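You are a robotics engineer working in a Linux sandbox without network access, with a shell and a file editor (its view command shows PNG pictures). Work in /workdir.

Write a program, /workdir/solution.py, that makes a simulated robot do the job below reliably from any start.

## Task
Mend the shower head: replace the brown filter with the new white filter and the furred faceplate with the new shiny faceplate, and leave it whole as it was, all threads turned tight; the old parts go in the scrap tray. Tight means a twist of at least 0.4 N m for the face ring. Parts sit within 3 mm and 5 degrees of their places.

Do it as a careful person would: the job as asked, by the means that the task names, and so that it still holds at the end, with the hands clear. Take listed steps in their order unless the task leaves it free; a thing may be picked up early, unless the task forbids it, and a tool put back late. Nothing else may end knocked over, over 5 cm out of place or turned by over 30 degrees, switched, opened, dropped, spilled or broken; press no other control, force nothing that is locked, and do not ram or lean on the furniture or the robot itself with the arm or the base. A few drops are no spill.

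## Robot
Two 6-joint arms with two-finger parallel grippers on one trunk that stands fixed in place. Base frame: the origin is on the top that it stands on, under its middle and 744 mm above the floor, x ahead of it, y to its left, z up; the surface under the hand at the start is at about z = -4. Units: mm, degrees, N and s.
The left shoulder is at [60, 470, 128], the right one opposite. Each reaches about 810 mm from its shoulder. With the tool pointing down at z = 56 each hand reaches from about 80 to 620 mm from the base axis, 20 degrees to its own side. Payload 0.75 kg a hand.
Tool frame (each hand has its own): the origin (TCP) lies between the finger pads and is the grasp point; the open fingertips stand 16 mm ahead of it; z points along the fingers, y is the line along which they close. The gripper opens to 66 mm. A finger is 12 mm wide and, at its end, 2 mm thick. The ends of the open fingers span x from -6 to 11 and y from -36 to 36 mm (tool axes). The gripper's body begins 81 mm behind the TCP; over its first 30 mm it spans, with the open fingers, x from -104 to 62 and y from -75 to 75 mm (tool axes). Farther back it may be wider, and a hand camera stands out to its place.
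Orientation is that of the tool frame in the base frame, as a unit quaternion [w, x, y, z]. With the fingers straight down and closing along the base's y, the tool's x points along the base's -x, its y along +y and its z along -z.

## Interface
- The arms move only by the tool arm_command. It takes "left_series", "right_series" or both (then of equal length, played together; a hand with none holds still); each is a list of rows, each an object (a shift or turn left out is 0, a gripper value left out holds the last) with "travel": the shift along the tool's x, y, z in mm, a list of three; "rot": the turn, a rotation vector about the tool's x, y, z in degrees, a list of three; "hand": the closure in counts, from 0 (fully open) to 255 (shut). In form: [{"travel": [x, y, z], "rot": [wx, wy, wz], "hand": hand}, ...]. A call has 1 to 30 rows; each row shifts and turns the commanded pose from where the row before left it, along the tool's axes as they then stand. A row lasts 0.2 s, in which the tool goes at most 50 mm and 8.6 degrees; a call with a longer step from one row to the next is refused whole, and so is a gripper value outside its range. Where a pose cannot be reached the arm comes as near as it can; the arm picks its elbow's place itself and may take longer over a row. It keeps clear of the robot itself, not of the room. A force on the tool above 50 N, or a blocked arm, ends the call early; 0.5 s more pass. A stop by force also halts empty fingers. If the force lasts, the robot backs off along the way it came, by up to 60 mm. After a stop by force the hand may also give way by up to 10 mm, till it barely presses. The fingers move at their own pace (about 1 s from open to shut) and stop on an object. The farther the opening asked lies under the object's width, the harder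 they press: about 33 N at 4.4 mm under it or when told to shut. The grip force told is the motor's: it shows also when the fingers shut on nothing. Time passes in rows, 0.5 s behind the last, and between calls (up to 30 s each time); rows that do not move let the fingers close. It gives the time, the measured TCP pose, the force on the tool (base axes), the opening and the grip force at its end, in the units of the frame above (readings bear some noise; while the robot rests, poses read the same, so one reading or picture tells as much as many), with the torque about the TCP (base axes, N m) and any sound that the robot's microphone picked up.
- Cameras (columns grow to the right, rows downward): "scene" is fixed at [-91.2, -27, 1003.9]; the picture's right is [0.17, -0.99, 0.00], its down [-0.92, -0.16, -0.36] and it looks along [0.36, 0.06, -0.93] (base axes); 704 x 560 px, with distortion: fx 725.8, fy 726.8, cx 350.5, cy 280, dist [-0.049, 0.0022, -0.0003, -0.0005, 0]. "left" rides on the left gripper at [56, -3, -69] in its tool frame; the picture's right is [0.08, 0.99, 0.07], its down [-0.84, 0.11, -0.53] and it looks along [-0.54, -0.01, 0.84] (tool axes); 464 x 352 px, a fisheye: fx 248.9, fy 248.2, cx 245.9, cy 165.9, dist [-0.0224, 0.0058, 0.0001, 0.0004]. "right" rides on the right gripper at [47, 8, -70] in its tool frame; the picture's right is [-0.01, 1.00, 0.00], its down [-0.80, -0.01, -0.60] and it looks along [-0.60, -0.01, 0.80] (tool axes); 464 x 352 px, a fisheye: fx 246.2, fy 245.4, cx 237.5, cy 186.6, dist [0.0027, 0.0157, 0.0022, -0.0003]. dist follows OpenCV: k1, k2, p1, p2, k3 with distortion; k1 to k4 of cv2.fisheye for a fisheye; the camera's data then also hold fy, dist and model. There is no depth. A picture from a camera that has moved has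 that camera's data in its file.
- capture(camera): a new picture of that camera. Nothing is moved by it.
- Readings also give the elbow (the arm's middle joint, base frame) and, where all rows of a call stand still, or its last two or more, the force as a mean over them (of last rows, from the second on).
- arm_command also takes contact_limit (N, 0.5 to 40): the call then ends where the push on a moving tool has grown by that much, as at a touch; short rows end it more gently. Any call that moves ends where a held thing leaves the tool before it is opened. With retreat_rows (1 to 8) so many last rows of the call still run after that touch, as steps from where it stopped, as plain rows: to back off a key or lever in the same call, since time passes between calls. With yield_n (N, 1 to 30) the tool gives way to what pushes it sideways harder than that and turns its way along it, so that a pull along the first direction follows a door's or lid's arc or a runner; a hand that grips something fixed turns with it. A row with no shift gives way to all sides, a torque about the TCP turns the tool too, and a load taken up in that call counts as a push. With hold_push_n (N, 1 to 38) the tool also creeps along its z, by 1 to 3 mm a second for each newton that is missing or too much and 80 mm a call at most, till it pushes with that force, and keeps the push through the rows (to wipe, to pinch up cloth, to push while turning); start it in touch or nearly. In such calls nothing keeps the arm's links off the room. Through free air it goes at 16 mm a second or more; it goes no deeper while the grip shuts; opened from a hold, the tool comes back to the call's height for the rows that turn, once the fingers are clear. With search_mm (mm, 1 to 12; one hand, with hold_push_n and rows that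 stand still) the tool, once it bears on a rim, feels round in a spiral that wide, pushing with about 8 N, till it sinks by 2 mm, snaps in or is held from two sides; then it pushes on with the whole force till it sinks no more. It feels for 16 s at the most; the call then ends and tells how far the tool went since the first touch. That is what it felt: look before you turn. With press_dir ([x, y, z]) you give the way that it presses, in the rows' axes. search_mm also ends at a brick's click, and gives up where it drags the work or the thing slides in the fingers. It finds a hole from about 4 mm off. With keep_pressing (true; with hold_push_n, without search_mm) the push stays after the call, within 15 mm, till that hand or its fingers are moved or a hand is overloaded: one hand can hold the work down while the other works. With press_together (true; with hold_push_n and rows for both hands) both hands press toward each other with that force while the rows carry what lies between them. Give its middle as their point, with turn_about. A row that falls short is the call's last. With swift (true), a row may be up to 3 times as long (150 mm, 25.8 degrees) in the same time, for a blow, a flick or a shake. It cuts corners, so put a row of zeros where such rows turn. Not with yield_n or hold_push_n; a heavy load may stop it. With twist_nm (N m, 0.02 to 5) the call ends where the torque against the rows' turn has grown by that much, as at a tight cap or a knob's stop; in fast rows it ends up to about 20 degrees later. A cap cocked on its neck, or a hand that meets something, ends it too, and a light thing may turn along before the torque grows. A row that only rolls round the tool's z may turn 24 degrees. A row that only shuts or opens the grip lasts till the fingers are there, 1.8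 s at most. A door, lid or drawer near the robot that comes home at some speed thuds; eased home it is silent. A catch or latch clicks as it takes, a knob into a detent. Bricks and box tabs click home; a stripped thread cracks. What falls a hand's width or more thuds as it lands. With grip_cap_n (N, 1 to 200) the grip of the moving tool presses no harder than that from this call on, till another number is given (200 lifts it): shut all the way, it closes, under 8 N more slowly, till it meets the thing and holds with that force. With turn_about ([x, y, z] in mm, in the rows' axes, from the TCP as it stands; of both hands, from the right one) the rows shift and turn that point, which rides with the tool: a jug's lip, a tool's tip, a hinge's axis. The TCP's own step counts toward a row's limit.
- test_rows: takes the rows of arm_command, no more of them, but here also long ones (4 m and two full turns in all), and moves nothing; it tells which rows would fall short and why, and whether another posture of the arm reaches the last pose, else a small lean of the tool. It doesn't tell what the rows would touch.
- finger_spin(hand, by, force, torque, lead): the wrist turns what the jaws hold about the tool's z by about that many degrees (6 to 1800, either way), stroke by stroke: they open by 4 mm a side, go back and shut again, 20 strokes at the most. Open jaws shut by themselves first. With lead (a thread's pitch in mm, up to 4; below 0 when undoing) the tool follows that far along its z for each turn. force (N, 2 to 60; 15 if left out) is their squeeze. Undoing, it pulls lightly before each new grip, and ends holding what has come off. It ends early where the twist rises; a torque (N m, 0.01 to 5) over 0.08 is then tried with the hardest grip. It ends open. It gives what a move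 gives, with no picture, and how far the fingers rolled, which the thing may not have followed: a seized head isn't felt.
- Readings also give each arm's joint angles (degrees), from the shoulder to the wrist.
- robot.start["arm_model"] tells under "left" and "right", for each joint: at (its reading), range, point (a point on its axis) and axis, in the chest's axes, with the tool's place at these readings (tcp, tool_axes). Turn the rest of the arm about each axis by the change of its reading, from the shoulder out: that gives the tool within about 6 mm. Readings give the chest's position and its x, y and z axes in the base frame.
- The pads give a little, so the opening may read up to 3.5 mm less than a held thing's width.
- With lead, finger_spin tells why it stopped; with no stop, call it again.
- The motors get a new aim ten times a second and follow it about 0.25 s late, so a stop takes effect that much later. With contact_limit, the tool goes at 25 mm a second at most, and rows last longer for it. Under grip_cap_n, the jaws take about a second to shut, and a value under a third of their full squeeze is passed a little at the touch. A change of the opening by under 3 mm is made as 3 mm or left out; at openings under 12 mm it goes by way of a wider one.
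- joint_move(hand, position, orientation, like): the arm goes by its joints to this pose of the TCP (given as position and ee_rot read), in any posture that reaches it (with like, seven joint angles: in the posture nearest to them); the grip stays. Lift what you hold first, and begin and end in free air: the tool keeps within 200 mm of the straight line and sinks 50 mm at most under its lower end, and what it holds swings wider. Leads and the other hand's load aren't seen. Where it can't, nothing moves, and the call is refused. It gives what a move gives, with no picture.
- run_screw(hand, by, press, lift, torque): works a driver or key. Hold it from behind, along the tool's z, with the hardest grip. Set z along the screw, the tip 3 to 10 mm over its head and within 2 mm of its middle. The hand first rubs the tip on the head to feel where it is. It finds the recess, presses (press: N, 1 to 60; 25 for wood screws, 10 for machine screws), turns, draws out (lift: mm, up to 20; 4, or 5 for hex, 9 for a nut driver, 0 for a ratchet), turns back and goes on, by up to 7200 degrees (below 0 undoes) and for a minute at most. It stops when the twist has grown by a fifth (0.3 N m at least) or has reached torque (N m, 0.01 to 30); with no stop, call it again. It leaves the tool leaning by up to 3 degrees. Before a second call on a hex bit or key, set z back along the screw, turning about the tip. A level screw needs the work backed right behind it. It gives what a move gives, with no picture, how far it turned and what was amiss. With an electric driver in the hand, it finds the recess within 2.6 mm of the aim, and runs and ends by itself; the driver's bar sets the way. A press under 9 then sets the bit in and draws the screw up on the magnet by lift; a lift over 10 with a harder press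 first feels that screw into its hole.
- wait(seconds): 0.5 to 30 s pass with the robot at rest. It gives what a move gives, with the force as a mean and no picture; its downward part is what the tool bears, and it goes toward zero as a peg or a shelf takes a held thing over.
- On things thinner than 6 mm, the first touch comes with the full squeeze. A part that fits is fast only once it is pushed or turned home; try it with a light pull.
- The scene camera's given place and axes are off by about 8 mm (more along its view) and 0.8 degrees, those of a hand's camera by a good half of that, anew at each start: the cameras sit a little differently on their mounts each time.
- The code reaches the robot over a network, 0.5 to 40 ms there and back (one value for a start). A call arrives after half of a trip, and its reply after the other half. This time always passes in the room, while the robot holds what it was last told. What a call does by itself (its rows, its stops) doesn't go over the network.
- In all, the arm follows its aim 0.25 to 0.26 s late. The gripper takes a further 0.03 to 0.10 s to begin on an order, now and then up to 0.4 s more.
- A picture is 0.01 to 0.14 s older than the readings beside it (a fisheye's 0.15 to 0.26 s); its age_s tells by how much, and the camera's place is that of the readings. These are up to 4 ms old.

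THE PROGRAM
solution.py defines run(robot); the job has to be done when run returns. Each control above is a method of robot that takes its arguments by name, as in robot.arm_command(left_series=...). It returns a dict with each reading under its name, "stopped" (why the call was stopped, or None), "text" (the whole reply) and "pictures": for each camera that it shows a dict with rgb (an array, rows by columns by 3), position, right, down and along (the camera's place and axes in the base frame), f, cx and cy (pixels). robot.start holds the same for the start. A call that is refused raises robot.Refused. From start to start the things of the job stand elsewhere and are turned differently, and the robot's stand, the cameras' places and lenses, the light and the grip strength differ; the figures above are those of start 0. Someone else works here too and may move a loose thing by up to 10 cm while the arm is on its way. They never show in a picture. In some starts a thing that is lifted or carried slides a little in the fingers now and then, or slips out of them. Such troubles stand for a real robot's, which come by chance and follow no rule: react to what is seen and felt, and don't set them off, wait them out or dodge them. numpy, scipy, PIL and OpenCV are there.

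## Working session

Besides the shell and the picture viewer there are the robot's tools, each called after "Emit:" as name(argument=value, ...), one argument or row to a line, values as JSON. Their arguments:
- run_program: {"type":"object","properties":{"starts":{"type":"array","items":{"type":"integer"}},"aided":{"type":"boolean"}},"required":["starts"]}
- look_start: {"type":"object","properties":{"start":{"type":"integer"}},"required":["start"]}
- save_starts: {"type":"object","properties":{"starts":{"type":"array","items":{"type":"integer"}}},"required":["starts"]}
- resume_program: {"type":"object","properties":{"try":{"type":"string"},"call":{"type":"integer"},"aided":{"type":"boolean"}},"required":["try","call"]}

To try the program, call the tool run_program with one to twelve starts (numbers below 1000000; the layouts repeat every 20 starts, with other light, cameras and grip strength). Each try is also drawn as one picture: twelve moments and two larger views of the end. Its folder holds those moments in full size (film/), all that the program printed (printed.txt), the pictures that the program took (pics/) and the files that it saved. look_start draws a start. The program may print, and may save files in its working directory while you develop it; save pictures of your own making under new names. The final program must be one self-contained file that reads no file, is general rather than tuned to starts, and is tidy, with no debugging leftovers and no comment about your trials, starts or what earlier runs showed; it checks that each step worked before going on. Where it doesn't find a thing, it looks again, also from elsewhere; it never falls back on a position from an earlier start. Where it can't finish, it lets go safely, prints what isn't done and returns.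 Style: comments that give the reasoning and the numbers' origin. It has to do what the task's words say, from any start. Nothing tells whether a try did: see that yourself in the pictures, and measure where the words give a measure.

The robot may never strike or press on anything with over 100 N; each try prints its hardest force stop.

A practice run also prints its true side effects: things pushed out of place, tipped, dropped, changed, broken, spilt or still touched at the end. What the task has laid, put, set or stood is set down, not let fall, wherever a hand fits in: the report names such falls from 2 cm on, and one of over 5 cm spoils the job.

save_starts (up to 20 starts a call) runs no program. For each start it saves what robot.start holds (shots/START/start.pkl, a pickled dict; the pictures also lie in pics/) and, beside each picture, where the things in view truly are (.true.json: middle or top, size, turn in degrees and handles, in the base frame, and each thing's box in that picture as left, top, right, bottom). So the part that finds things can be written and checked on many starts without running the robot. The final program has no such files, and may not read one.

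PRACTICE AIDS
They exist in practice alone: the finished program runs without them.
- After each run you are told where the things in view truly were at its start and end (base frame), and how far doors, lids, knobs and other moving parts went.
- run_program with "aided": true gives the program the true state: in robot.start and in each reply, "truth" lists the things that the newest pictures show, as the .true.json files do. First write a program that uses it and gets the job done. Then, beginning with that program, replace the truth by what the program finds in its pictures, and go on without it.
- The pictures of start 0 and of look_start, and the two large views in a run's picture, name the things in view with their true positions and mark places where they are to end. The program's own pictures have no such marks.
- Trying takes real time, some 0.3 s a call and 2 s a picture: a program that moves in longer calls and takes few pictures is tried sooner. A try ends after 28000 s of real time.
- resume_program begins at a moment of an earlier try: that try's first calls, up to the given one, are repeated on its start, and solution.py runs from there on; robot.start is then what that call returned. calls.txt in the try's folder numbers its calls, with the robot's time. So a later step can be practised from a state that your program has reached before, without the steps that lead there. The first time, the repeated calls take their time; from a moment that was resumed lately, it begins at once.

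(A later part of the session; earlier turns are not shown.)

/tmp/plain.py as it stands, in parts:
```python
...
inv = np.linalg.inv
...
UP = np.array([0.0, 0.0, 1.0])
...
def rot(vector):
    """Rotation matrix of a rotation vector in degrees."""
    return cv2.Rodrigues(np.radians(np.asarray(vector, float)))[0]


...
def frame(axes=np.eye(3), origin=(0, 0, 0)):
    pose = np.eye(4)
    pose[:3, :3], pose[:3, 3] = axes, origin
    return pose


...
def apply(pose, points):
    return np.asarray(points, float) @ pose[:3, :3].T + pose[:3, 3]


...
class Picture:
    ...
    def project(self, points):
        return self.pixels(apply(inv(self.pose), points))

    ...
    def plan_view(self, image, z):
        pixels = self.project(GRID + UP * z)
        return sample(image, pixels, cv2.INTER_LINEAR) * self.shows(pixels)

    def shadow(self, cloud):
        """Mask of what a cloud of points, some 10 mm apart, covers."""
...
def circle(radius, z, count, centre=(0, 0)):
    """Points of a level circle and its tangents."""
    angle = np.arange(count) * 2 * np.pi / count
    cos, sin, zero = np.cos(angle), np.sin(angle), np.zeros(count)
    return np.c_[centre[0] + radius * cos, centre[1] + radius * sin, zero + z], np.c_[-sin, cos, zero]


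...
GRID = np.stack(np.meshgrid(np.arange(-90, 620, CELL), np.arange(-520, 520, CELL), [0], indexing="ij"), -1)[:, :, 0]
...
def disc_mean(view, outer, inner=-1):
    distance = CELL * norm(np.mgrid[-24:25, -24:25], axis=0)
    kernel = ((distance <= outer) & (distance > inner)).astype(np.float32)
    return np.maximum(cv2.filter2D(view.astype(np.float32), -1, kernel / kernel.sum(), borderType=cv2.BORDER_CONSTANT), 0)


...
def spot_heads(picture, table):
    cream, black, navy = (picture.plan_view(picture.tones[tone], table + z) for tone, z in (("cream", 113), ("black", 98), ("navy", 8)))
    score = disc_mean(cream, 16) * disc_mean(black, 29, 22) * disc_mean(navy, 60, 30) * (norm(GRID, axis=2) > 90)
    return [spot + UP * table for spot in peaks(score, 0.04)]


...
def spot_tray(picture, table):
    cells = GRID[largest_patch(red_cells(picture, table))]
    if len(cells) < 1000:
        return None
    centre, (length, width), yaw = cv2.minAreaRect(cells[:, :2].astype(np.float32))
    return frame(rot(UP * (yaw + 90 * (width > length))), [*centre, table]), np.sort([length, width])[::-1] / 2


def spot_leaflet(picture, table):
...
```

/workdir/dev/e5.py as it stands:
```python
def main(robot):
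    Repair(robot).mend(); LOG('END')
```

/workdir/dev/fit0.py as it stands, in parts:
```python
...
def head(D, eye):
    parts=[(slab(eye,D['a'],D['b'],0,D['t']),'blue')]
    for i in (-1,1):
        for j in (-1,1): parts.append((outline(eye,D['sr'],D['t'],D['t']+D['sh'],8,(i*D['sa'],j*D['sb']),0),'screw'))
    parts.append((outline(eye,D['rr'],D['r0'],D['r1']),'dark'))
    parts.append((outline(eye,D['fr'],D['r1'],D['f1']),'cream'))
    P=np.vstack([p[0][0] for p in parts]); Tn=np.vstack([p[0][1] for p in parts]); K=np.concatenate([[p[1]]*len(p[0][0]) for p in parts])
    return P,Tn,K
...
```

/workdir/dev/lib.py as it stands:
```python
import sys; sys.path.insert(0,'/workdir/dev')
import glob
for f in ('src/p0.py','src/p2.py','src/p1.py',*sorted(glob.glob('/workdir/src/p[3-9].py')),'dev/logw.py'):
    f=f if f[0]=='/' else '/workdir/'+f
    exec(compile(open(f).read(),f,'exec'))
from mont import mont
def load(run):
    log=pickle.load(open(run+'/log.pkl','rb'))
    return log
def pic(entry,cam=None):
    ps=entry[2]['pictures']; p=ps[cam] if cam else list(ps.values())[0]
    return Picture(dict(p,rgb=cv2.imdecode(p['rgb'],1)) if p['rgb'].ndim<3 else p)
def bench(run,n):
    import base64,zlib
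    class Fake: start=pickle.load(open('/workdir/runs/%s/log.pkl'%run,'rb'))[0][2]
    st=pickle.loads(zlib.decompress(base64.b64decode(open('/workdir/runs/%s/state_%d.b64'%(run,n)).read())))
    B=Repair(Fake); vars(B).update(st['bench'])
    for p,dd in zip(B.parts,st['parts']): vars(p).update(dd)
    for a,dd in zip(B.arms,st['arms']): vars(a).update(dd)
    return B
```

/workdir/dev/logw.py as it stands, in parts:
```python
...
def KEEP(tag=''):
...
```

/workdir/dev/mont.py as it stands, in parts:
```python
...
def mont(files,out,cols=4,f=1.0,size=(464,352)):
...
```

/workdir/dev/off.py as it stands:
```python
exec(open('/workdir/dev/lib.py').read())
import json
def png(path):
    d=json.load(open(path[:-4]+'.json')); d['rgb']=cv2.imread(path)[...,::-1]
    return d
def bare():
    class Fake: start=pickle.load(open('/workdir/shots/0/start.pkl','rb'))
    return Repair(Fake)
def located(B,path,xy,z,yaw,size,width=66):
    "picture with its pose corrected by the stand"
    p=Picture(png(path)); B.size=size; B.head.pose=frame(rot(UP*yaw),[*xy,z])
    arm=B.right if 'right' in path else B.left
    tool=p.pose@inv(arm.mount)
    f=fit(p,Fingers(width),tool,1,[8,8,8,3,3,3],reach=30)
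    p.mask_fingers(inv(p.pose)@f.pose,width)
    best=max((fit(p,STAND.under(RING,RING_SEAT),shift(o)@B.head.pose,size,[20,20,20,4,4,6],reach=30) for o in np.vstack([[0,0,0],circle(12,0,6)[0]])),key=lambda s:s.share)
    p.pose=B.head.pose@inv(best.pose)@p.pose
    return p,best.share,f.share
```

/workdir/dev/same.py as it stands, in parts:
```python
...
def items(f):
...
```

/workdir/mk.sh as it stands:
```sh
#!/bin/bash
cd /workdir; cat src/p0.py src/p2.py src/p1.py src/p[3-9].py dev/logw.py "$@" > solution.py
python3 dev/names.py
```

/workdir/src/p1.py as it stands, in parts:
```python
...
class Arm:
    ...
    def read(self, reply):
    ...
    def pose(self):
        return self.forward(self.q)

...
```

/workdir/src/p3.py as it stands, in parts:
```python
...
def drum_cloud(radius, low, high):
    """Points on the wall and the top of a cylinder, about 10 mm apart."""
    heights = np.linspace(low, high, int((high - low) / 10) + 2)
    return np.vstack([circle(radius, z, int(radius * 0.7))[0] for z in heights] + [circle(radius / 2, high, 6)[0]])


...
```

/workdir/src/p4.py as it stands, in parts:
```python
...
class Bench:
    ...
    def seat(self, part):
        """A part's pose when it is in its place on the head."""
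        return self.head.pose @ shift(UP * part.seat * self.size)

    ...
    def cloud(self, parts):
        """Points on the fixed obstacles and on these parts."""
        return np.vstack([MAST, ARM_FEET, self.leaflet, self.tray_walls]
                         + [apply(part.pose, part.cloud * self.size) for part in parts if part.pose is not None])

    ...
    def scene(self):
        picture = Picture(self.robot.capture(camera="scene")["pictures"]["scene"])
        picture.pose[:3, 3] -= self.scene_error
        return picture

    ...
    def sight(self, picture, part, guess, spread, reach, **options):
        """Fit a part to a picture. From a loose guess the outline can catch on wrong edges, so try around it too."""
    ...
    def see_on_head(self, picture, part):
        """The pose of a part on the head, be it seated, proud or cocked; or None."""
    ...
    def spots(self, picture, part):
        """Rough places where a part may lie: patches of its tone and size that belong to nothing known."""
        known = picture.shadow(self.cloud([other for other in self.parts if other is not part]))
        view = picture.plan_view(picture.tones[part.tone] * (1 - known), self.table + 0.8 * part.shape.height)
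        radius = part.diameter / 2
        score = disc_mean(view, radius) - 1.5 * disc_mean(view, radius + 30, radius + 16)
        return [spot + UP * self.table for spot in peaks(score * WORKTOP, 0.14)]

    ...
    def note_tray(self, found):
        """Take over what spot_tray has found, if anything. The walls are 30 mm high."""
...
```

View /workdir/v/a.png

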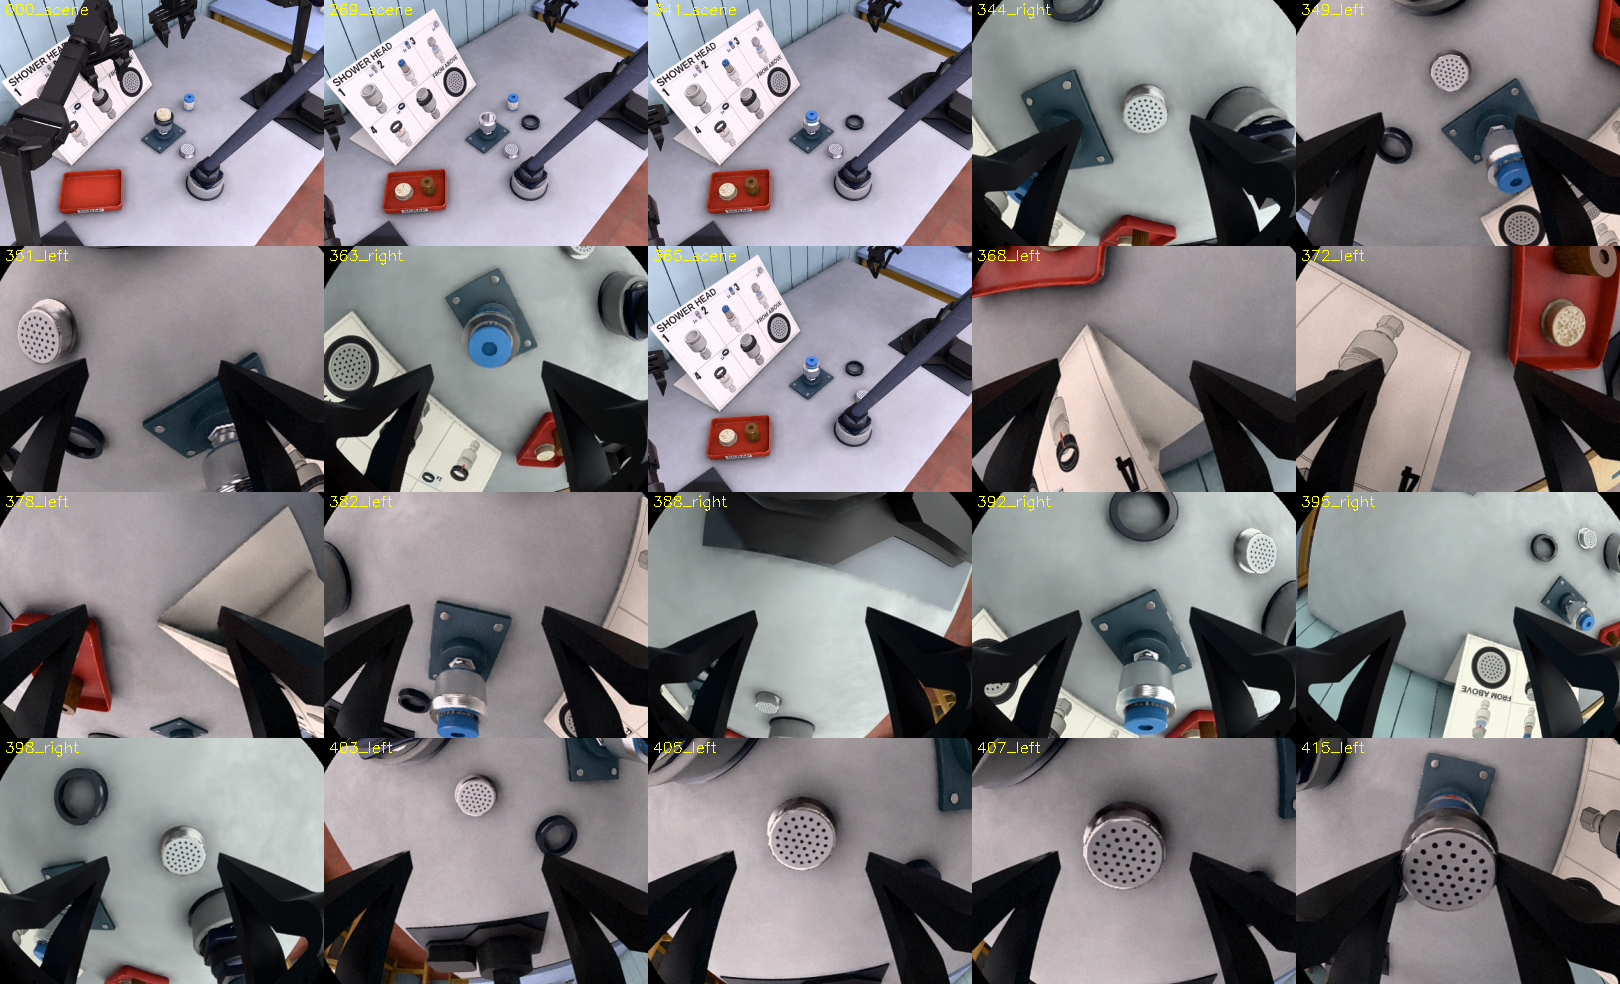

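```bash
cd /workdir && cat > /tmp/t.py <<'EOF'
exec(open('/workdir/dev/off.py').read())
import os; os.chdir('/tmp')
D='/workdir/runs/057_start205/'
B=bare(); B.size=1.035; B.head.pose=frame(rot(UP*5),[217,-36,-3])
p=Picture(png(D+'pics/069_scene.png')); err=spot_heads(p,B.table)[0]-B.head.pose[:3,3]; print(err)
p=Picture(png(D+'pics/070_scene.png')); p.pose[:3,3]-=err
p.blind |= p.shadow(apply(B.head.pose, drum_cloud(28, 0, 114) * B.size))
B.leaflet=spot_leaflet(p,B.table); B.note_tray(spot_tray(p,B.table))
p=Picture(png(D+'pics/365_scene.png')); p.pose[:3,3]-=err
B.new_filter.pose=B.seat(B.new_filter)
_L['dbg']=[]
sp=B.spots(p,B.new_plate); print(sp,_L['dbg'])
im=p.rgb[...,::-1].astype(np.uint8).copy()
for u in p.project(B.cloud([])): cv2.circle(im,tuple(int(v) for v in u),1,(0,255,0),-1)
for u in p.project(np.array(sp)+UP*16): cv2.circle(im,tuple(int(v) for v in u),8,(0,0,255),2)
f=[cv2.imread(D+'film/'+n) for n in ('06_504s.png','07_669s.png','08_832s.png')]
mont([im,cv2.cvtColor((p.tones['speckled']*255).astype(np.uint8),cv2.COLOR_GRAY2BGR),cv2.absdiff(f[0],f[1]),cv2.absdiff(f[1],f[2])],'/workdir/v/a.png',2,1,(704,560))
EOF
python3 /tmp/t.py; awk '$1>=305 && $1<=365' runs/057_start205/calls.txt | grep -v arm_command | tr '\n' ';'
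```

```text
[-4.5 -9.   0. ]
[array([222.5, 285. ,  -3. ]), array([  82.5, -105. ,   -3. ]), array([ 180., -165.,   -3.]), array([357.5, 267.5,  -3. ])] [np.float32(0.71373254), np.float32(0.28460544), np.float32(0.2759546), np.float32(0.25627503)]
307 637.4 s capture;309 640.7 s capture;310 642.4 s wait;311 643.1 s joint_move;312 644.7 s wait;313 645.4 s joint_move;320 662.8 s capture;322 668.6 s capture;325 673.4 s capture;329 697.5 s capture;334 721.4 s capture;338 735.9 s capture;343 754.9 s capture;347 765.3 s capture;350 776.2 s capture;353 782.3 s capture;357 795.6 s capture;359 798.9 s capture;361 801.2 s capture;
```

View /workdir/v/a.png

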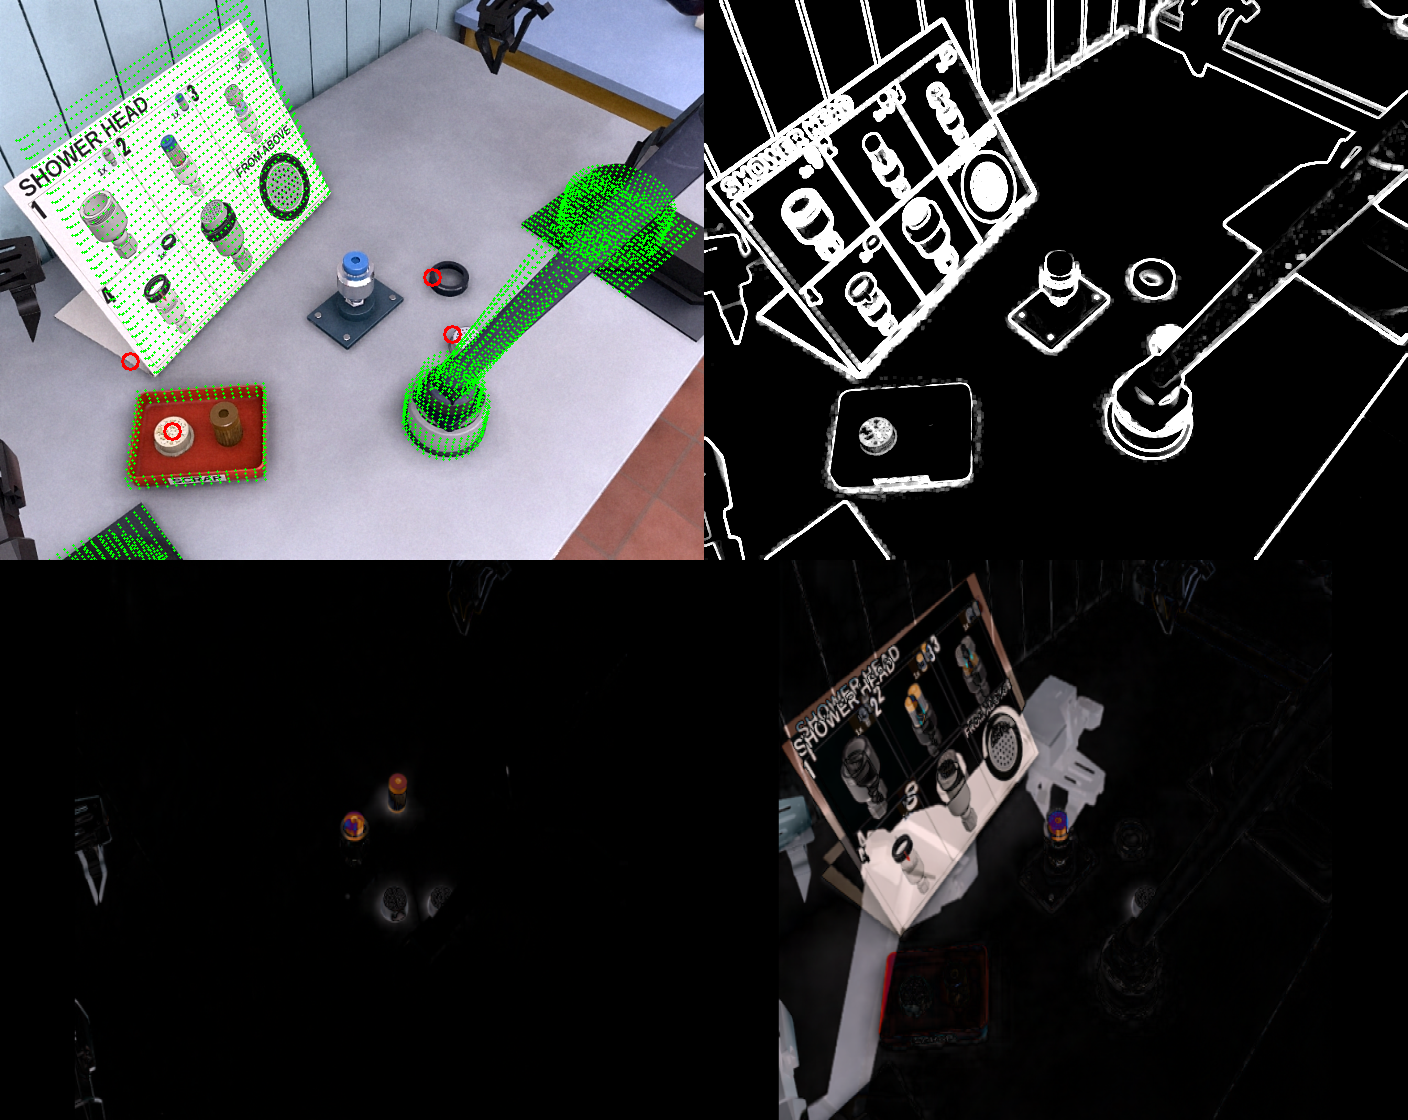

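```bash
cd /workdir && python3 - <<'EOF'
import json,glob
for s in range(20):
    for f in glob.glob(f'shots/{s}/pics/*scene.true.json'):
        for t in json.load(open(f)):
            if 'leaf' in t['name']: print(s,t)
EOF
for d in runs/0*; do [ -f $d/log.txt ] && grep -q "calib" $d/log.txt && echo -n "${d##*/} "; done
```

```text
004_start0 005_start0 006_start0 007_start19 008_start0 012_start0 013_start1 013_start2 013_start3 013_start4 014_start1 014_start10 014_start11 014_start5 014_start6 014_start7 014_start8 014_start9 015_start1 015_start10 015_start12 015_start13 015_start14 015_start15 015_start16 015_start17 015_start18 015_start19 015_start5 015_start8 016_start8 017_start8 020_start8 021_start8 022_start1 029_start5 030_start10 030_start12 030_start13 030_start14 030_start15 030_start16 030_start17 030_start18 030_start19 038_start10 038_start17 038_start18 038_start19 040_start10 040_start100 040_start102 040_start103 040_start104 040_start106 040_start107 040_start108 040_start109 040_start111 042_start101 042_start102 042_start104 042_start105 042_start112 042_start113 042_start114 042_start115 042_start116 042_start117 042_start118 042_start119 043_start114 043_start115 043_start116 047_start12 047_start3 051_start0 051_start1 051_start2 051_start4 052_start0 052_start4 052_start5 052_start6 052_start7 052_start8 Traceback (most recent call last):
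  File "<stdin>", line 5, in <module>
TypeError: string indices must be integers, not 'str'
```

```bash
cd /workdir && cat > /tmp/t.py <<'EOF'
exec(open('/workdir/dev/off.py').read())
import os
data=[]
for d in sorted(glob.glob('/workdir/runs/0*')):
    if os.path.exists(d+'/log.txt') and 'calib' in open(d+'/log.txt').read() and int(d.split('/')[-1][:3])>=30:
        run=d.split('/')[-1]
        ns=sorted(int(f.split('state_')[1][:-4]) for f in glob.glob(d+'/state_*.b64'))
        ns=[n for n in ns if n>30]
        if not ns: continue
        log=load(d)
        try: B=bench(run,ns[0])
        except Exception as e: print(run,e); continue
        sc=[i for i in range(1,ns[0]+1) if log[i][0]=='capture' and log[i][1]['camera']=='scene']
        tr=[t for i in [0]+sc for t in log[i][2].get('truth') or [] if 'leaf' in t['name']]
        if not tr: continue
        i=[i for i in sc if i>30][0]
        data.append((run,log[i],B.head.pose,B.size,B.scene_error,tr[-1]))
        print(run,{k:v for k,v in tr[-1].items() if k not in('box','name')},B.table)
pickle.dump(data,open('/tmp/leaf.pkl','wb'))
EOF
python3 /tmp/t.py | cut -c1-200
```

```text
030_start10 {'centre': [547.0, -30.0, 126.0], 'size': [419.0, 192.0, 265.0], 'yaw': -103.0, 'tilt': 0, 'foot_top_z': [-6.0, 258.0]} -9.05953992874871
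030_start12 {'centre': [503.0, -134.0, 122.0], 'size': [417.0, 191.0, 263.0], 'yaw': -94.0, 'tilt': 0, 'foot_top_z': [-10.0, 254.0]} -9.965992095362784
030_start13 {'centre': [470.0, 53.0, 121.0], 'size': [398.0, 182.0, 251.0], 'yaw': -88.0, 'tilt': 0, 'foot_top_z': [-5.0, 247.0]} -6.326586070163383
030_start14 {'centre': [425.0, -16.0, 115.0], 'size': [391.0, 179.0, 247.0], 'yaw': -94.0, 'tilt': 0, 'foot_top_z': [-9.0, 238.0]} -8.476631942837146
030_start15 {'centre': [541.0, -31.0, 128.0], 'size': [419.0, 192.0, 265.0], 'yaw': -86.0, 'tilt': 0, 'foot_top_z': [-4.0, 261.0]} -5.327390296788323
030_start16 {'centre': [548.0, 8.0, 132.0], 'size': [441.0, 202.0, 278.0], 'yaw': -92.0, 'tilt': 0, 'foot_top_z': [-7.0, 271.0]} -4.48169232253776
030_start17 {'centre': [513.0, 190.0, 139.0], 'size': [454.0, 208.0, 287.0], 'yaw': -82.0, 'tilt': 0, 'foot_top_z': [-4.0, 282.0]} -6.37728949101367
030_start18 {'centre': [490.0, 44.0, 133.0], 'size': [441.0, 202.0, 279.0], 'yaw': -92.0, 'tilt': 0, 'foot_top_z': [-6.0, 273.0]} -7.330394208447495
030_start19 {'centre': [634.0, -5.0, 131.0], 'size': [431.0, 197.0, 272.0], 'yaw': -84.0, 'tilt': 0, 'foot_top_z': [-5.0, 267.0]} -4.956443922933059
038_start10 {'centre': [547.0, -30.0, 126.0], 'size': [419.0, 192.0, 265.0], 'yaw': -103.0, 'tilt': 0, 'foot_top_z': [-6.0, 258.0]} -8.96179862947113
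038_start17 {'centre': [513.0, 190.0, 139.0], 'size': [454.0, 208.0, 287.0], 'yaw': -82.0, 'tilt': 0, 'foot_top_z': [-4.0, 282.0]} -5.831370221814143
038_start18 {'centre': [490.0, 44.0, 133.0], 'size': [441.0, 202.0, 279.0], 'yaw': -92.0, 'tilt': 0, 'foot_top_z': [-6.0, 273.0]} -6.618232963227656
038_start19 {'centre': [634.0, -5.0, 131.0], 'size': [431.0, 197.0, 272.0], 'yaw': -84.0, 'tilt': 0, 'foot_top_z': [-5.0, 267.0]} -5.541409416550682
040_start10 {'centre': [547.0, -30.0, 126.0], 'size': [419.0, 192.0, 265.0], 'yaw': -103.0, 'tilt': 0, 'foot_top_z': [-6.0, 258.0]} -7.851993797845801
040_start100 {'centre': [515.0, -61.0, 124.0], 'size': [406.0, 186.0, 257.0], 'yaw': -92.0, 'tilt': 0, 'foot_top_z': [-4.0, 253.0]} -1.3330839459044705
040_start102 {'centre': [428.0, -43.0, 124.0], 'size': [417.0, 191.0, 263.0], 'yaw': -99.0, 'tilt': 0, 'foot_top_z': [-8.0, 256.0]} -9.677590175434712
040_start103 {'centre': [514.0, -50.0, 130.0], 'size': [413.0, 189.0, 261.0], 'yaw': -93.0, 'tilt': 0, 'foot_top_z': [0.0, 261.0]} -0.6990472521624674
040_start104 {'centre': [583.0, 70.0, 134.0], 'size': [450.0, 206.0, 284.0], 'yaw': -88.0, 'tilt': 0, 'foot_top_z': [-9.0, 276.0]} -7.928859983817923
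040_start106 {'centre': [476.0, -71.0, 128.0], 'size': [427.0, 196.0, 270.0], 'yaw': -91.0, 'tilt': 0, 'foot_top_z': [-7.0, 263.0]} -10.68493556562158
040_start107 {'centre': [425.0, -73.0, 134.0], 'size': [436.0, 200.0, 276.0], 'yaw': -86.0, 'tilt': 0, 'foot_top_z': [-3.0, 272.0]} -5.8467042474335384
040_start108 {'centre': [496.0, -155.0, 120.0], 'size': [398.0, 183.0, 252.0], 'yaw': -93.0, 'tilt': 0, 'foot_top_z': [-6.0, 246.0]} -5.350935157554508
040_start109 {'centre': [502.0, 122.0, 128.0], 'size': [407.0, 187.0, 257.0], 'yaw': -103.0, 'tilt': 0, 'foot_top_z': [-1.0, 257.0]} -0.3181309798207399
040_start111 {'centre': [503.0, 33.0, 140.0], 'size': [452.0, 207.0, 285.0], 'yaw': -63.0, 'tilt': 0, 'foot_top_z': [-3.0, 282.0]} -5.385469710989921
042_start101 {'centre': [435.0, -48.0, 123.0], 'size': [420.0, 193.0, 265.0], 'yaw': -90.0, 'tilt': 0, 'foot_top_z': [-9.0, 256.0]} -10.62108930738143
042_start102 {'centre': [428.0, -43.0, 124.0], 'size': [417.0, 191.0, 263.0], 'yaw': -99.0, 'tilt': 0, 'foot_top_z': [-8.0, 256.0]} -8.478821885199077
042_start104 {'centre': [583.0, 70.0, 134.0], 'size': [450.0, 206.0, 284.0], 'yaw': -88.0, 'tilt': 0, 'foot_top_z': [-9.0, 276.0]} -8.125929000619571
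042_start105 {'centre': [472.0, 68.0, 137.0], 'size': [444.0, 203.0, 280.0], 'yaw': -74.0, 'tilt': 0, 'foot_top_z': [-4.0, 277.0]} -3.323928447835985
042_start112 {'centre': [503.0, -134.0, 122.0], 'size': [417.0, 191.0, 263.0], 'yaw': -94.0, 'tilt': 0, 'foot_top_z': [-10.0, 254.0]} -7.874600556309418
042_start113 {'centre': [470.0, 53.0, 121.0], 'size': [398.0, 182.0, 251.0], 'yaw': -88.0, 'tilt': 0, 'foot_top_z': [-5.0, 247.0]} -8.890370309206288
042_start114 {'centre': [425.0, -16.0, 115.0], 'size': [391.0, 179.0, 247.0], 'yaw': -94.0, 'tilt': 0, 'foot_top_z': [-9.0, 238.0]} -5.565194664199693
042_start115 {'centre': [541.0, -31.0, 128.0], 'size': [419.0, 192.0, 265.0], 'yaw': -86.0, 'tilt': 0, 'foot_top_z': [-4.0, 261.0]} -6.312128443073601
042_start116 {'centre': [548.0, 8.0, 132.0], 'size': [441.0, 202.0, 278.0], 'yaw': -92.0, 'tilt': 0, 'foot_top_z': [-7.0, 271.0]} -6.983265484046227
042_start117 {'centre': [513.0, 190.0, 139.0], 'size': [454.0, 208.0, 287.0], 'yaw': -82.0, 'tilt': 0, 'foot_top_z': [-4.0, 282.0]} -6.839252520218449
042_start118 {'centre': [490.0, 44.0, 133.0], 'size': [441.0, 202.0, 279.0], 'yaw': -92.0, 'tilt': 0, 'foot_top_z': [-6.0, 273.0]} -5.732566896271193
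042_start119 {'centre': [634.0, -6.0, 131.0], 'size': [431.0, 197.0, 272.0], 'yaw': -85.0, 'tilt': 0, 'foot_top_z': [-5.0, 267.0]} -5.83998233770518
043_start114 {'centre': [425.0, -16.0, 115.0], 'size': [391.0, 179.0, 247.0], 'yaw': -94.0, 'tilt': 0, 'foot_top_z': [-9.0, 238.0]} -4.576265931187066
043_start115 {'centre': [541.0, -31.0, 128.0], 'size': [419.0, 192.0, 265.0], 'yaw': -86.0, 'tilt': 0, 'foot_top_z': [-4.0, 261.0]} -6.165552454111366
043_start116 {'centre': [548.0, 8.0, 132.0], 'size': [441.0, 202.0, 278.0], 'yaw': -92.0, 'tilt': 0, 'foot_top_z': [-7.0, 271.0]} -7.0816812262847435
047_start12 {'centre': [503.0, -134.0, 122.0], 'size': [417.0, 191.0, 263.0], 'yaw': -94.0, 'tilt': 0, 'foot_top_z': [-10.0, 254.0]} -11.842771052045148
047_start3 {'centre': [514.0, -49.0, 130.0], 'size': [413.0, 189.0, 261.0], 'yaw': -93.0, 'tilt': 0, 'foot_top_z': [0.0, 261.0]} 0.33443114150036607
051_start0 {'centre': [515.0, -61.0, 124.0], 'size': [406.0, 186.0, 257.0], 'yaw': -92.0, 'tilt': 0, 'foot_top_z': [-4.0, 253.0]} -2.2590855891601875
051_start1 {'centre': [435.0, -48.0, 123.0], 'size': [420.0, 193.0, 265.0], 'yaw': -90.0, 'tilt': 0, 'foot_top_z': [-9.0, 256.0]} -12.09475303266751
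051_start2 {'centre': [428.0, -43.0, 124.0], 'size': [417.0, 191.0, 263.0], 'yaw': -99.0, 'tilt': 0, 'foot_top_z': [-8.0, 256.0]} -10.068644248899336
051_start4 {'centre': [583.0, 70.0, 134.0], 'size': [450.0, 206.0, 284.0], 'yaw': -88.0, 'tilt': 0, 'foot_top_z': [-9.0, 276.0]} -7.9409042121216835
052_start0 {'centre': [515.0, -61.0, 124.0], 'size': [406.0, 186.0, 257.0], 'yaw': -92.0, 'tilt': 0, 'foot_top_z': [-4.0, 253.0]} -2.5780893391938777
052_start4 {'centre': [583.0, 70.0, 134.0], 'size': [450.0, 206.0, 284.0], 'yaw': -88.0, 'tilt': 0, 'foot_top_z': [-9.0, 276.0]} -7.208818613702939
052_start5 {'centre': [472.0, 68.0, 137.0], 'size': [444.0, 203.0, 280.0], 'yaw': -74.0, 'tilt': 0, 'foot_top_z': [-4.0, 277.0]} -3.6523029234533606
052_start6 {'centre': [476.0, -71.0, 128.0], 'size': [427.0, 196.0, 270.0], 'yaw': -91.0, 'tilt': 0, 'foot_top_z': [-7.0, 263.0]} -7.5174630311567965
052_start7 {'centre': [425.0, -73.0, 134.0], 'size': [436.0, 200.0, 276.0], 'yaw': -86.0, 'tilt': 0, 'foot_top_z': [-3.0, 272.0]} -4.025686140918219
052_start8 {'centre': [496.0, -155.0, 120.0], 'size': [398.0, 183.0, 252.0], 'yaw': -93.0, 'tilt': 0, 'foot_top_z': [-6.0, 246.0]} -5.983679090410249
```

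```bash
cd /workdir && cp -r src src_v1 && cat > /tmp/t.py <<'EOF'
exec(open('/workdir/dev/off.py').read())
old=spot_leaflet
def new(picture, table):
    red, green, blue = (picture.plan_view(picture.colour[..., i], table) for i in range(3))
    printed = (disc_mean(picture.plan_view(picture.tones["speckled"], table), 55) > 0.13) & (GRID[..., 0] > 280)
    white = np.percentile((red * printed)[GRID[..., 0] > 350], 98)
    paper = printed & (np.minimum(red, 1.08 * green) > max(0.85 * white, 1.15)) & (blue < 1.03 * red)
    paper = ndimage.binary_closing(ndimage.binary_opening(paper), iterations=3)
    labels = ndimage.label(paper)[0]
    cells = GRID[paper & (np.bincount(labels.ravel())[labels] > 450)]
    if len(cells) < 1000:
        return None
    def on_edge(yaw):
        depth = cells @ rot(UP * yaw)[:, 0]
        return (depth < depth.min() + 15).sum()
    axes = rot(UP * max(range(-40, 41), key=on_edge))
    depth, side, _ = (cells @ axes).T
    foot = side[depth < depth.min() + 40]
    return apply(frame(axes, UP * table), [[depth.min() + 0.72 * rise, y, z] for y in np.arange(foot.min() - 10, foot.max() + 20, 10) for rise in range(0, 300, 10) for z in (0, rise)])
for run,e,head,size,err,t in pickle.load(open('/tmp/leaf.pkl','rb')):
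    p=pic(e); p.pose[:3,3]-=err; p.blind|=p.shadow(apply(head,drum_cloud(28,0,114)*size))
    T=frame(rot(UP*(t['yaw']+90)),t['centre']); w,d,h=np.array(t['size'])/2
    C=apply(T,[[-d,-w,-h],[-d,0,-h],[-d,w,-h],[d,-w,h],[d,w,h]])
    out=[]
    for f in (old,new):
        c=f(p,head[2,3])
        out.append(None if c is None else cKDTree(c).query(C)[0].round().astype(int))
    l=apply(inv(T),c) if c is not None else None
    print(run,*out, None if c is None else np.array([-d-l[:,0].min(),-w-l[:,1].min(),l[:,1].max()-w]).round())
EOF
python3 /tmp/t.py | cut -c1-200
```

```text
030_start10 [18  7  6 43  4] [5 5 5 7 7] [-3. 13. 28.]
030_start12 [23 15 20 29 13] [18 15 12 16  8] [-10.  -2.  38.]
030_start13 [9 6 7 7 5] [7 6 6 6 5] [-5. 15. 37.]
030_start14 [ 0  5  5 10  8] [2 4 1 6 9] [ 9. 28. 24.]
030_start15 [ 8  4  2  7 11] [6 4 4 7 5] [ 2. 27. 27.]
030_start16 [18 17 53 13 44] [18 17 41 11 39] [-17.  37. -38.]
030_start17 [11  7  7  7 26] [6 7 6 7 7] [-5.  8. 28.]
030_start18 [21  9  9 20  9] [14 10  7 11  5] [-5. 14. 29.]
030_start19 [95  8 11 74 14] [84  7  7 84  6] [ -7. -84.  43.]
038_start10 [18  4  6 43  4] [6 5 5 7 7] [-3. 14. 27.]
038_start17 [11  6  5  6 26] [4 6 4 5 5] [-4.  8. 28.]
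038_start18 [16  9  8 16  7] [12  9  6 10  4] [-3. 14. 29.]
038_start19 [95  8 10 74 16] [84  7  7 84  6] [ -7. -84.  43.]
040_start10 [16  4  4 42  4] [5 4 4 7 6] [-2. 14. 27.]
040_start100 [ 6  5 12  4  5] [3 5 9 7 4] [ 1. 34. 14.]
040_start102 [14 12 19 20 10] [ 8 11 15  8 12] [-6. 45. 12.]
040_start103 [ 6  2  4 11  3] [5 4 3 5 6] [ 3. 17. 23.]
040_start104 [151  12   8 144   7] [141  12   7 144   6] [  -6. -140.   54.]
040_start106 [12  7 19 14 17] [ 5  9 11  6 10] [-3.  6. 41.]
040_start107 [15  7 10  9 15] [8 8 7 9 8] [-7. 16. 28.]
040_start108 [11  9 10 10  6] [12  8  5  8  2] [-4. 34. 11.]
040_start109 [25 12 19 51  9] [19 13  5 15  7] [-4.  1. 49.]
040_start111 [ 88  17  39   5 105] [75 16 28 64 25] [ -8. -63.   2.]
042_start101 [23 19 22 19 18] [15 18 22 11 17] [-14.   8.  56.]
042_start102 [13 14 22 19 13] [ 9 13 16  7 13] [-8. 47. 10.]
042_start104 [162  20  11 155   8] [152  20   7 161   5] [  -5. -150.   60.]
042_start105 [ 8  6  7  4 49] [6 7 7 5 6] [-6. 32. 24.]
042_start112 [20 18 25 14 14] [18 17 17 13 13] [-17.  53.  -0.]
042_start113 [7 5 5 6 6] [5 4 6 6 7] [ 4. 11. 35.]
042_start114 [4 5 5 8 6] [3 5 3 6 6] [ 0. 30.  9.]
042_start115 [13  9 10  8 18] [9 9 9 8 8] [-8. 19. 22.]
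042_start116 [22 17 64 18 56] [20 17 34 16 29] [-13.  40. -27.]
042_start117 [11  7  7  6 23] [6 6 7 6 8] [-5. 12. 34.]
042_start118 [10  7  8 13  4] [9 6 5 8 2] [-1. 24. 19.]
042_start119 [102  12   6  85  19] [ 92  12   1 101   4] [  1. -90.  30.]
043_start114 [6 6 6 8 8] [5 5 4 7 7] [ 1. 28. 11.]
043_start115 [13  9 10  8 18] [9 9 9 8 8] [-8. 19. 22.]
043_start116 [21 17 64 16 56] [20 17 34 16 29] [-13.  40. -27.]
047_start12 [23 15 18 30 12] [18 15 12 16  9] [-10.  -2.  38.]
047_start3 [ 3  6 11  6  9] [3 6 9 1 7] [-1. 31. 20.]
051_start0 [10  3  4 12  7] [7 5 3 5 6] [ 2. 14. 24.]
051_start1 [10 12 15  9 12] [ 8 11 15  8 12] [-6. 18. 36.]
051_start2 [ 3  4  5 30  7] [4 3 3 7 6] [-1. 13. 30.]
051_start4 [5 2 1 4 5] [5 4 4 6 8] [ 4. 19. 35.]
052_start0 [10  6  3 12  7] [8 5 2 5 6] [ 1. 14. 24.]
052_start4 [5 1 3 3 5] [4 4 3 6 8] [ 5. 19. 35.]
052_start5 [14  3  2  3 45] [7 5 4 5 5] [ 2. 23. 27.]
052_start6 [27 15 26 25 20] [21 14  7 16  6] [-5.  5. 45.]
052_start7 [ 5  5  9  5 18] [3 6 7 4 7] [ 1. 21. 17.]
052_start8 [15  4  4 19  4] [5 2 2 3 7] [ 3. 12. 23.]
```

```bash
cd /workdir && grep -h "SITS face ring.* 2.50$" runs/0*/log.txt | cut -c1-80 | tail -30; grep -h -B2 "SITS face ring" runs/0*/log.txt | grep recognised | cut -c1-100 | tail -40; cat > /tmp/t.py <<'EOF'
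exec(open('/workdir/dev/off.py').read())
import os; os.chdir('/tmp'); os.system('rm -f fit_*')
B=bare()
for n in (560,616,710):
    p,s,fs=located(B,'/workdir/runs/057_start205/pics/%d_right.png'%n,(217,-36),-3,5,1.035)
    B.new_plate.pose=B.seat(B.new_plate); B.new_filter.pose=B.seat(B.new_filter)
    _L['n']=n; _L['lines']=[]
    s=B.sight(p,B.ring,B.seat(B.ring),(3,3,4,2,2,.1),13); KEEP('up')
    r=B.see_on_head(p,B.ring)
ims=[cv2.imread(f)[130:480,300:650] for f in sorted(glob.glob('/tmp/fit_*'))]
mont(ims[1::2]+ims[::2],'/workdir/v/a.png',3,1.5,(350,350))
EOF
python3 /tmp/t.py
```

```text
422 SITS face ring [ 0.17 -0.07 -0.42] 0.74 2.50
433 SITS face ring [-0.2 0.22 0.12] 0.81 2.50
435 SITS face ring [0.5 0.87 0.22] 0.76 2.50
469 SITS face ring [-0.01 0.06 -0.08] 0.60 2.50
446 SITS face ring [ 0.22 -0.3 -0.54] 0.77 2.50
421 SITS face ring [-0.01 0.17 0.03] 1.17 2.50
441 SITS face ring [-0.1 -0.05 0.81] 1.02 2.50
449 SITS face ring [ 0.2 -0.16 -0.34] 1.00 2.50
480 SITS face ring [-0.09 -0.01 -0.09] 0.80 2.50
423 SITS face ring [ 0.11 0.19 -0.22] 0.84 2.50
455 SITS face ring [ 0.2 -0.19 -0.23] 0.57 2.50
403 SITS face ring [ 0.05 -0.14 0.05] 1.00 2.50
502 SITS face ring [-0.01 -0. 0.02] 0.84 2.50
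419 SITS face ring [ 0.23 -0.21 -0.24] 1.01 2.50
439 SITS face ring [0.14 0.72 0.29] 1.69 2.50
446 SITS face ring [ 0.1 -0.14 0.09] 0.66 2.50
397 SITS face ring [-0.03 0.01 -0.06] 0.53 2.50
439 SITS face ring [-0.02 0.23 -0.08] 0.82 2.50
487 SITS face ring [ 0.1 -0.04 -0.44] 0.53 2.50
464 SITS face ring [ 0.17 0.15 -0.54] 0.86 2.50
434 SITS face ring [ 0.08 -0.22 -0.42] 1.20 2.50
531 SITS face ring [0.08 0.11 0.11] 1.06 2.50
601 SITS face ring [ 0.05 0.34 -0.86] 1.34 2.50
568 SITS face ring [ 0.2 -0.36 -0.18] 1.10 2.50
554 SITS face ring [ 0.18 0.32 12.37] 2.98 2.50
662 SITS face ring [0.76 0.85 0.09] 0.38 2.50
560 SITS face ring [ 0.19 -0.14 -0.63] 0.65 2.50
596 SITS face ring [-0.35 -0.45 -0.24] 0.72 2.50
205 SITS face ring [ 0.05 -0.17 -0.11] 0.57 2.50
258 SITS face ring [0.14 0.08 0.17] 0.82 2.50
414 recognised face ring [0.88 0. 0. 0. 0. ] 113 (array([ 103., -180., -4.]), 1)
469 recognised face ring [0.8 0. 0. 0. 0. ] 103 (array([ 230., -203., -1.]), 1)
396 recognised face ring [0.83] 107 (array([348., 160., 6.]), 1)
386 recognised face ring [0.57 0.47 0.67 0.46] 73 (array([150., 114., 1.]), 0)
386 recognised face ring [0.57 0.47 0.67 0.46] 73 (array([150., 114., 1.]), 0)
674 recognised face ring [0.58 0.46 0.67 0.47] 74 (array([220., 21., 2.]), 0)
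674 recognised face ring [0.58 0.46 0.66 0.46] 74 (array([220., 21., 2.]), 0)
723 recognised face ring [0.57 0.45 0.67 0.46] 74 (array([220., 19., 2.]), 0)
723 recognised face ring [0.57 0.45 0.67 0.46] 74 (array([220., 19., 2.]), 0)
423 recognised face ring [0.81] 104 (array([148., 162., 0.]), 1)
519 recognised face ring [0.85] 45 (array([311., 55., 80.]), 1)
81 recognised face ring [0.81] 104 (array([378., 404., -1.]), 1)
```

View /workdir/v/a.png

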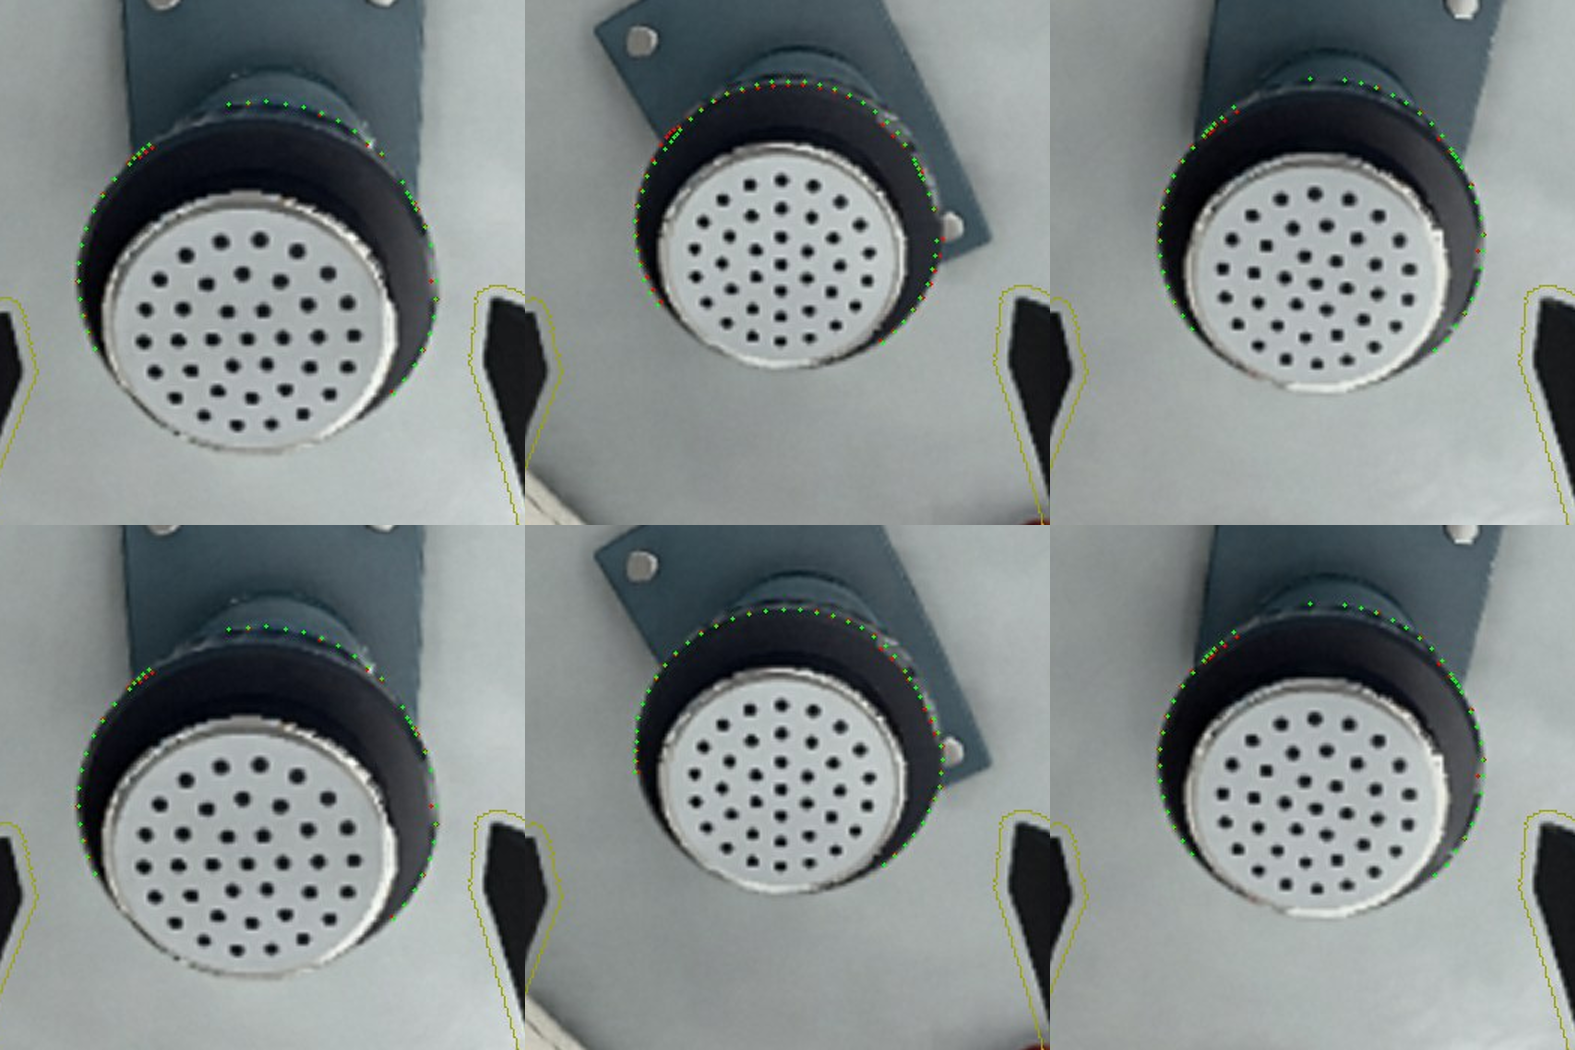

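```bash
cd /workdir && cp solution.py /workdir/dev/solution_v1.py && printf 'def TRUE(*a): pass\n' > dev/notrue.py && ./mk.sh dev/notrue.py dev/e5.py
```

```text
undefined STATE restore
undefined START Fake
```

Emit:
run_program(
  starts=[205],
  aided=true,
)

```text
start 205: the program ran to its end; ended at 1008 s after 454 calls; force stops 0; side effects: none; picture: runs/058_start205/film.png
truly, at the start (base frame, mm): white filter middle [258.0, -190.0, 25.0], turned -99.0 degrees; shiny faceplate middle [118.0, -45.0, 7.0], turned 39.0 degrees; face ring middle [217.0, -36.0, 93.0], turned -85.0 degrees; furred faceplate middle [217.0, -36.0, 104.0], turned -85.0 degrees; scrap top [190.0, 259.0, 1.0], turned -128.0 degrees; shower head body middle [217.0, -36.0, 49.0], turned -85.0 degrees; leaflet middle [472.0, 68.0, 137.0], turned -74.0 degrees; scrap tray middle [190.0, 259.0, 11.0], turned -128.0 degrees
truly, at the end (base frame, mm): shiny faceplate middle [217.0, -36.0, 104.0], turned -4.0 degrees; face ring middle [217.0, -36.0, 93.0], turned 41.0 degrees; brown filter middle [171.0, 228.0, 29.0], turned -77.0 degrees; furred faceplate middle [214.0, 286.0, 11.0], turned -130.0 degrees; scrap top [190.0, 258.0, 1.0], turned -128.0 degrees; scrap tray middle [190.0, 258.0, 11.0], turned -128.0 degrees; leaflet middle [472.0, 68.0, 137.0], turned -74.0 degrees; shower head body middle [217.0, -36.0, 49.0], turned -88.0 degrees
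The white filter sits 1.1 mm from its place.
The face ring took a twist of 0.82 N m.
The shower head is mended.
```

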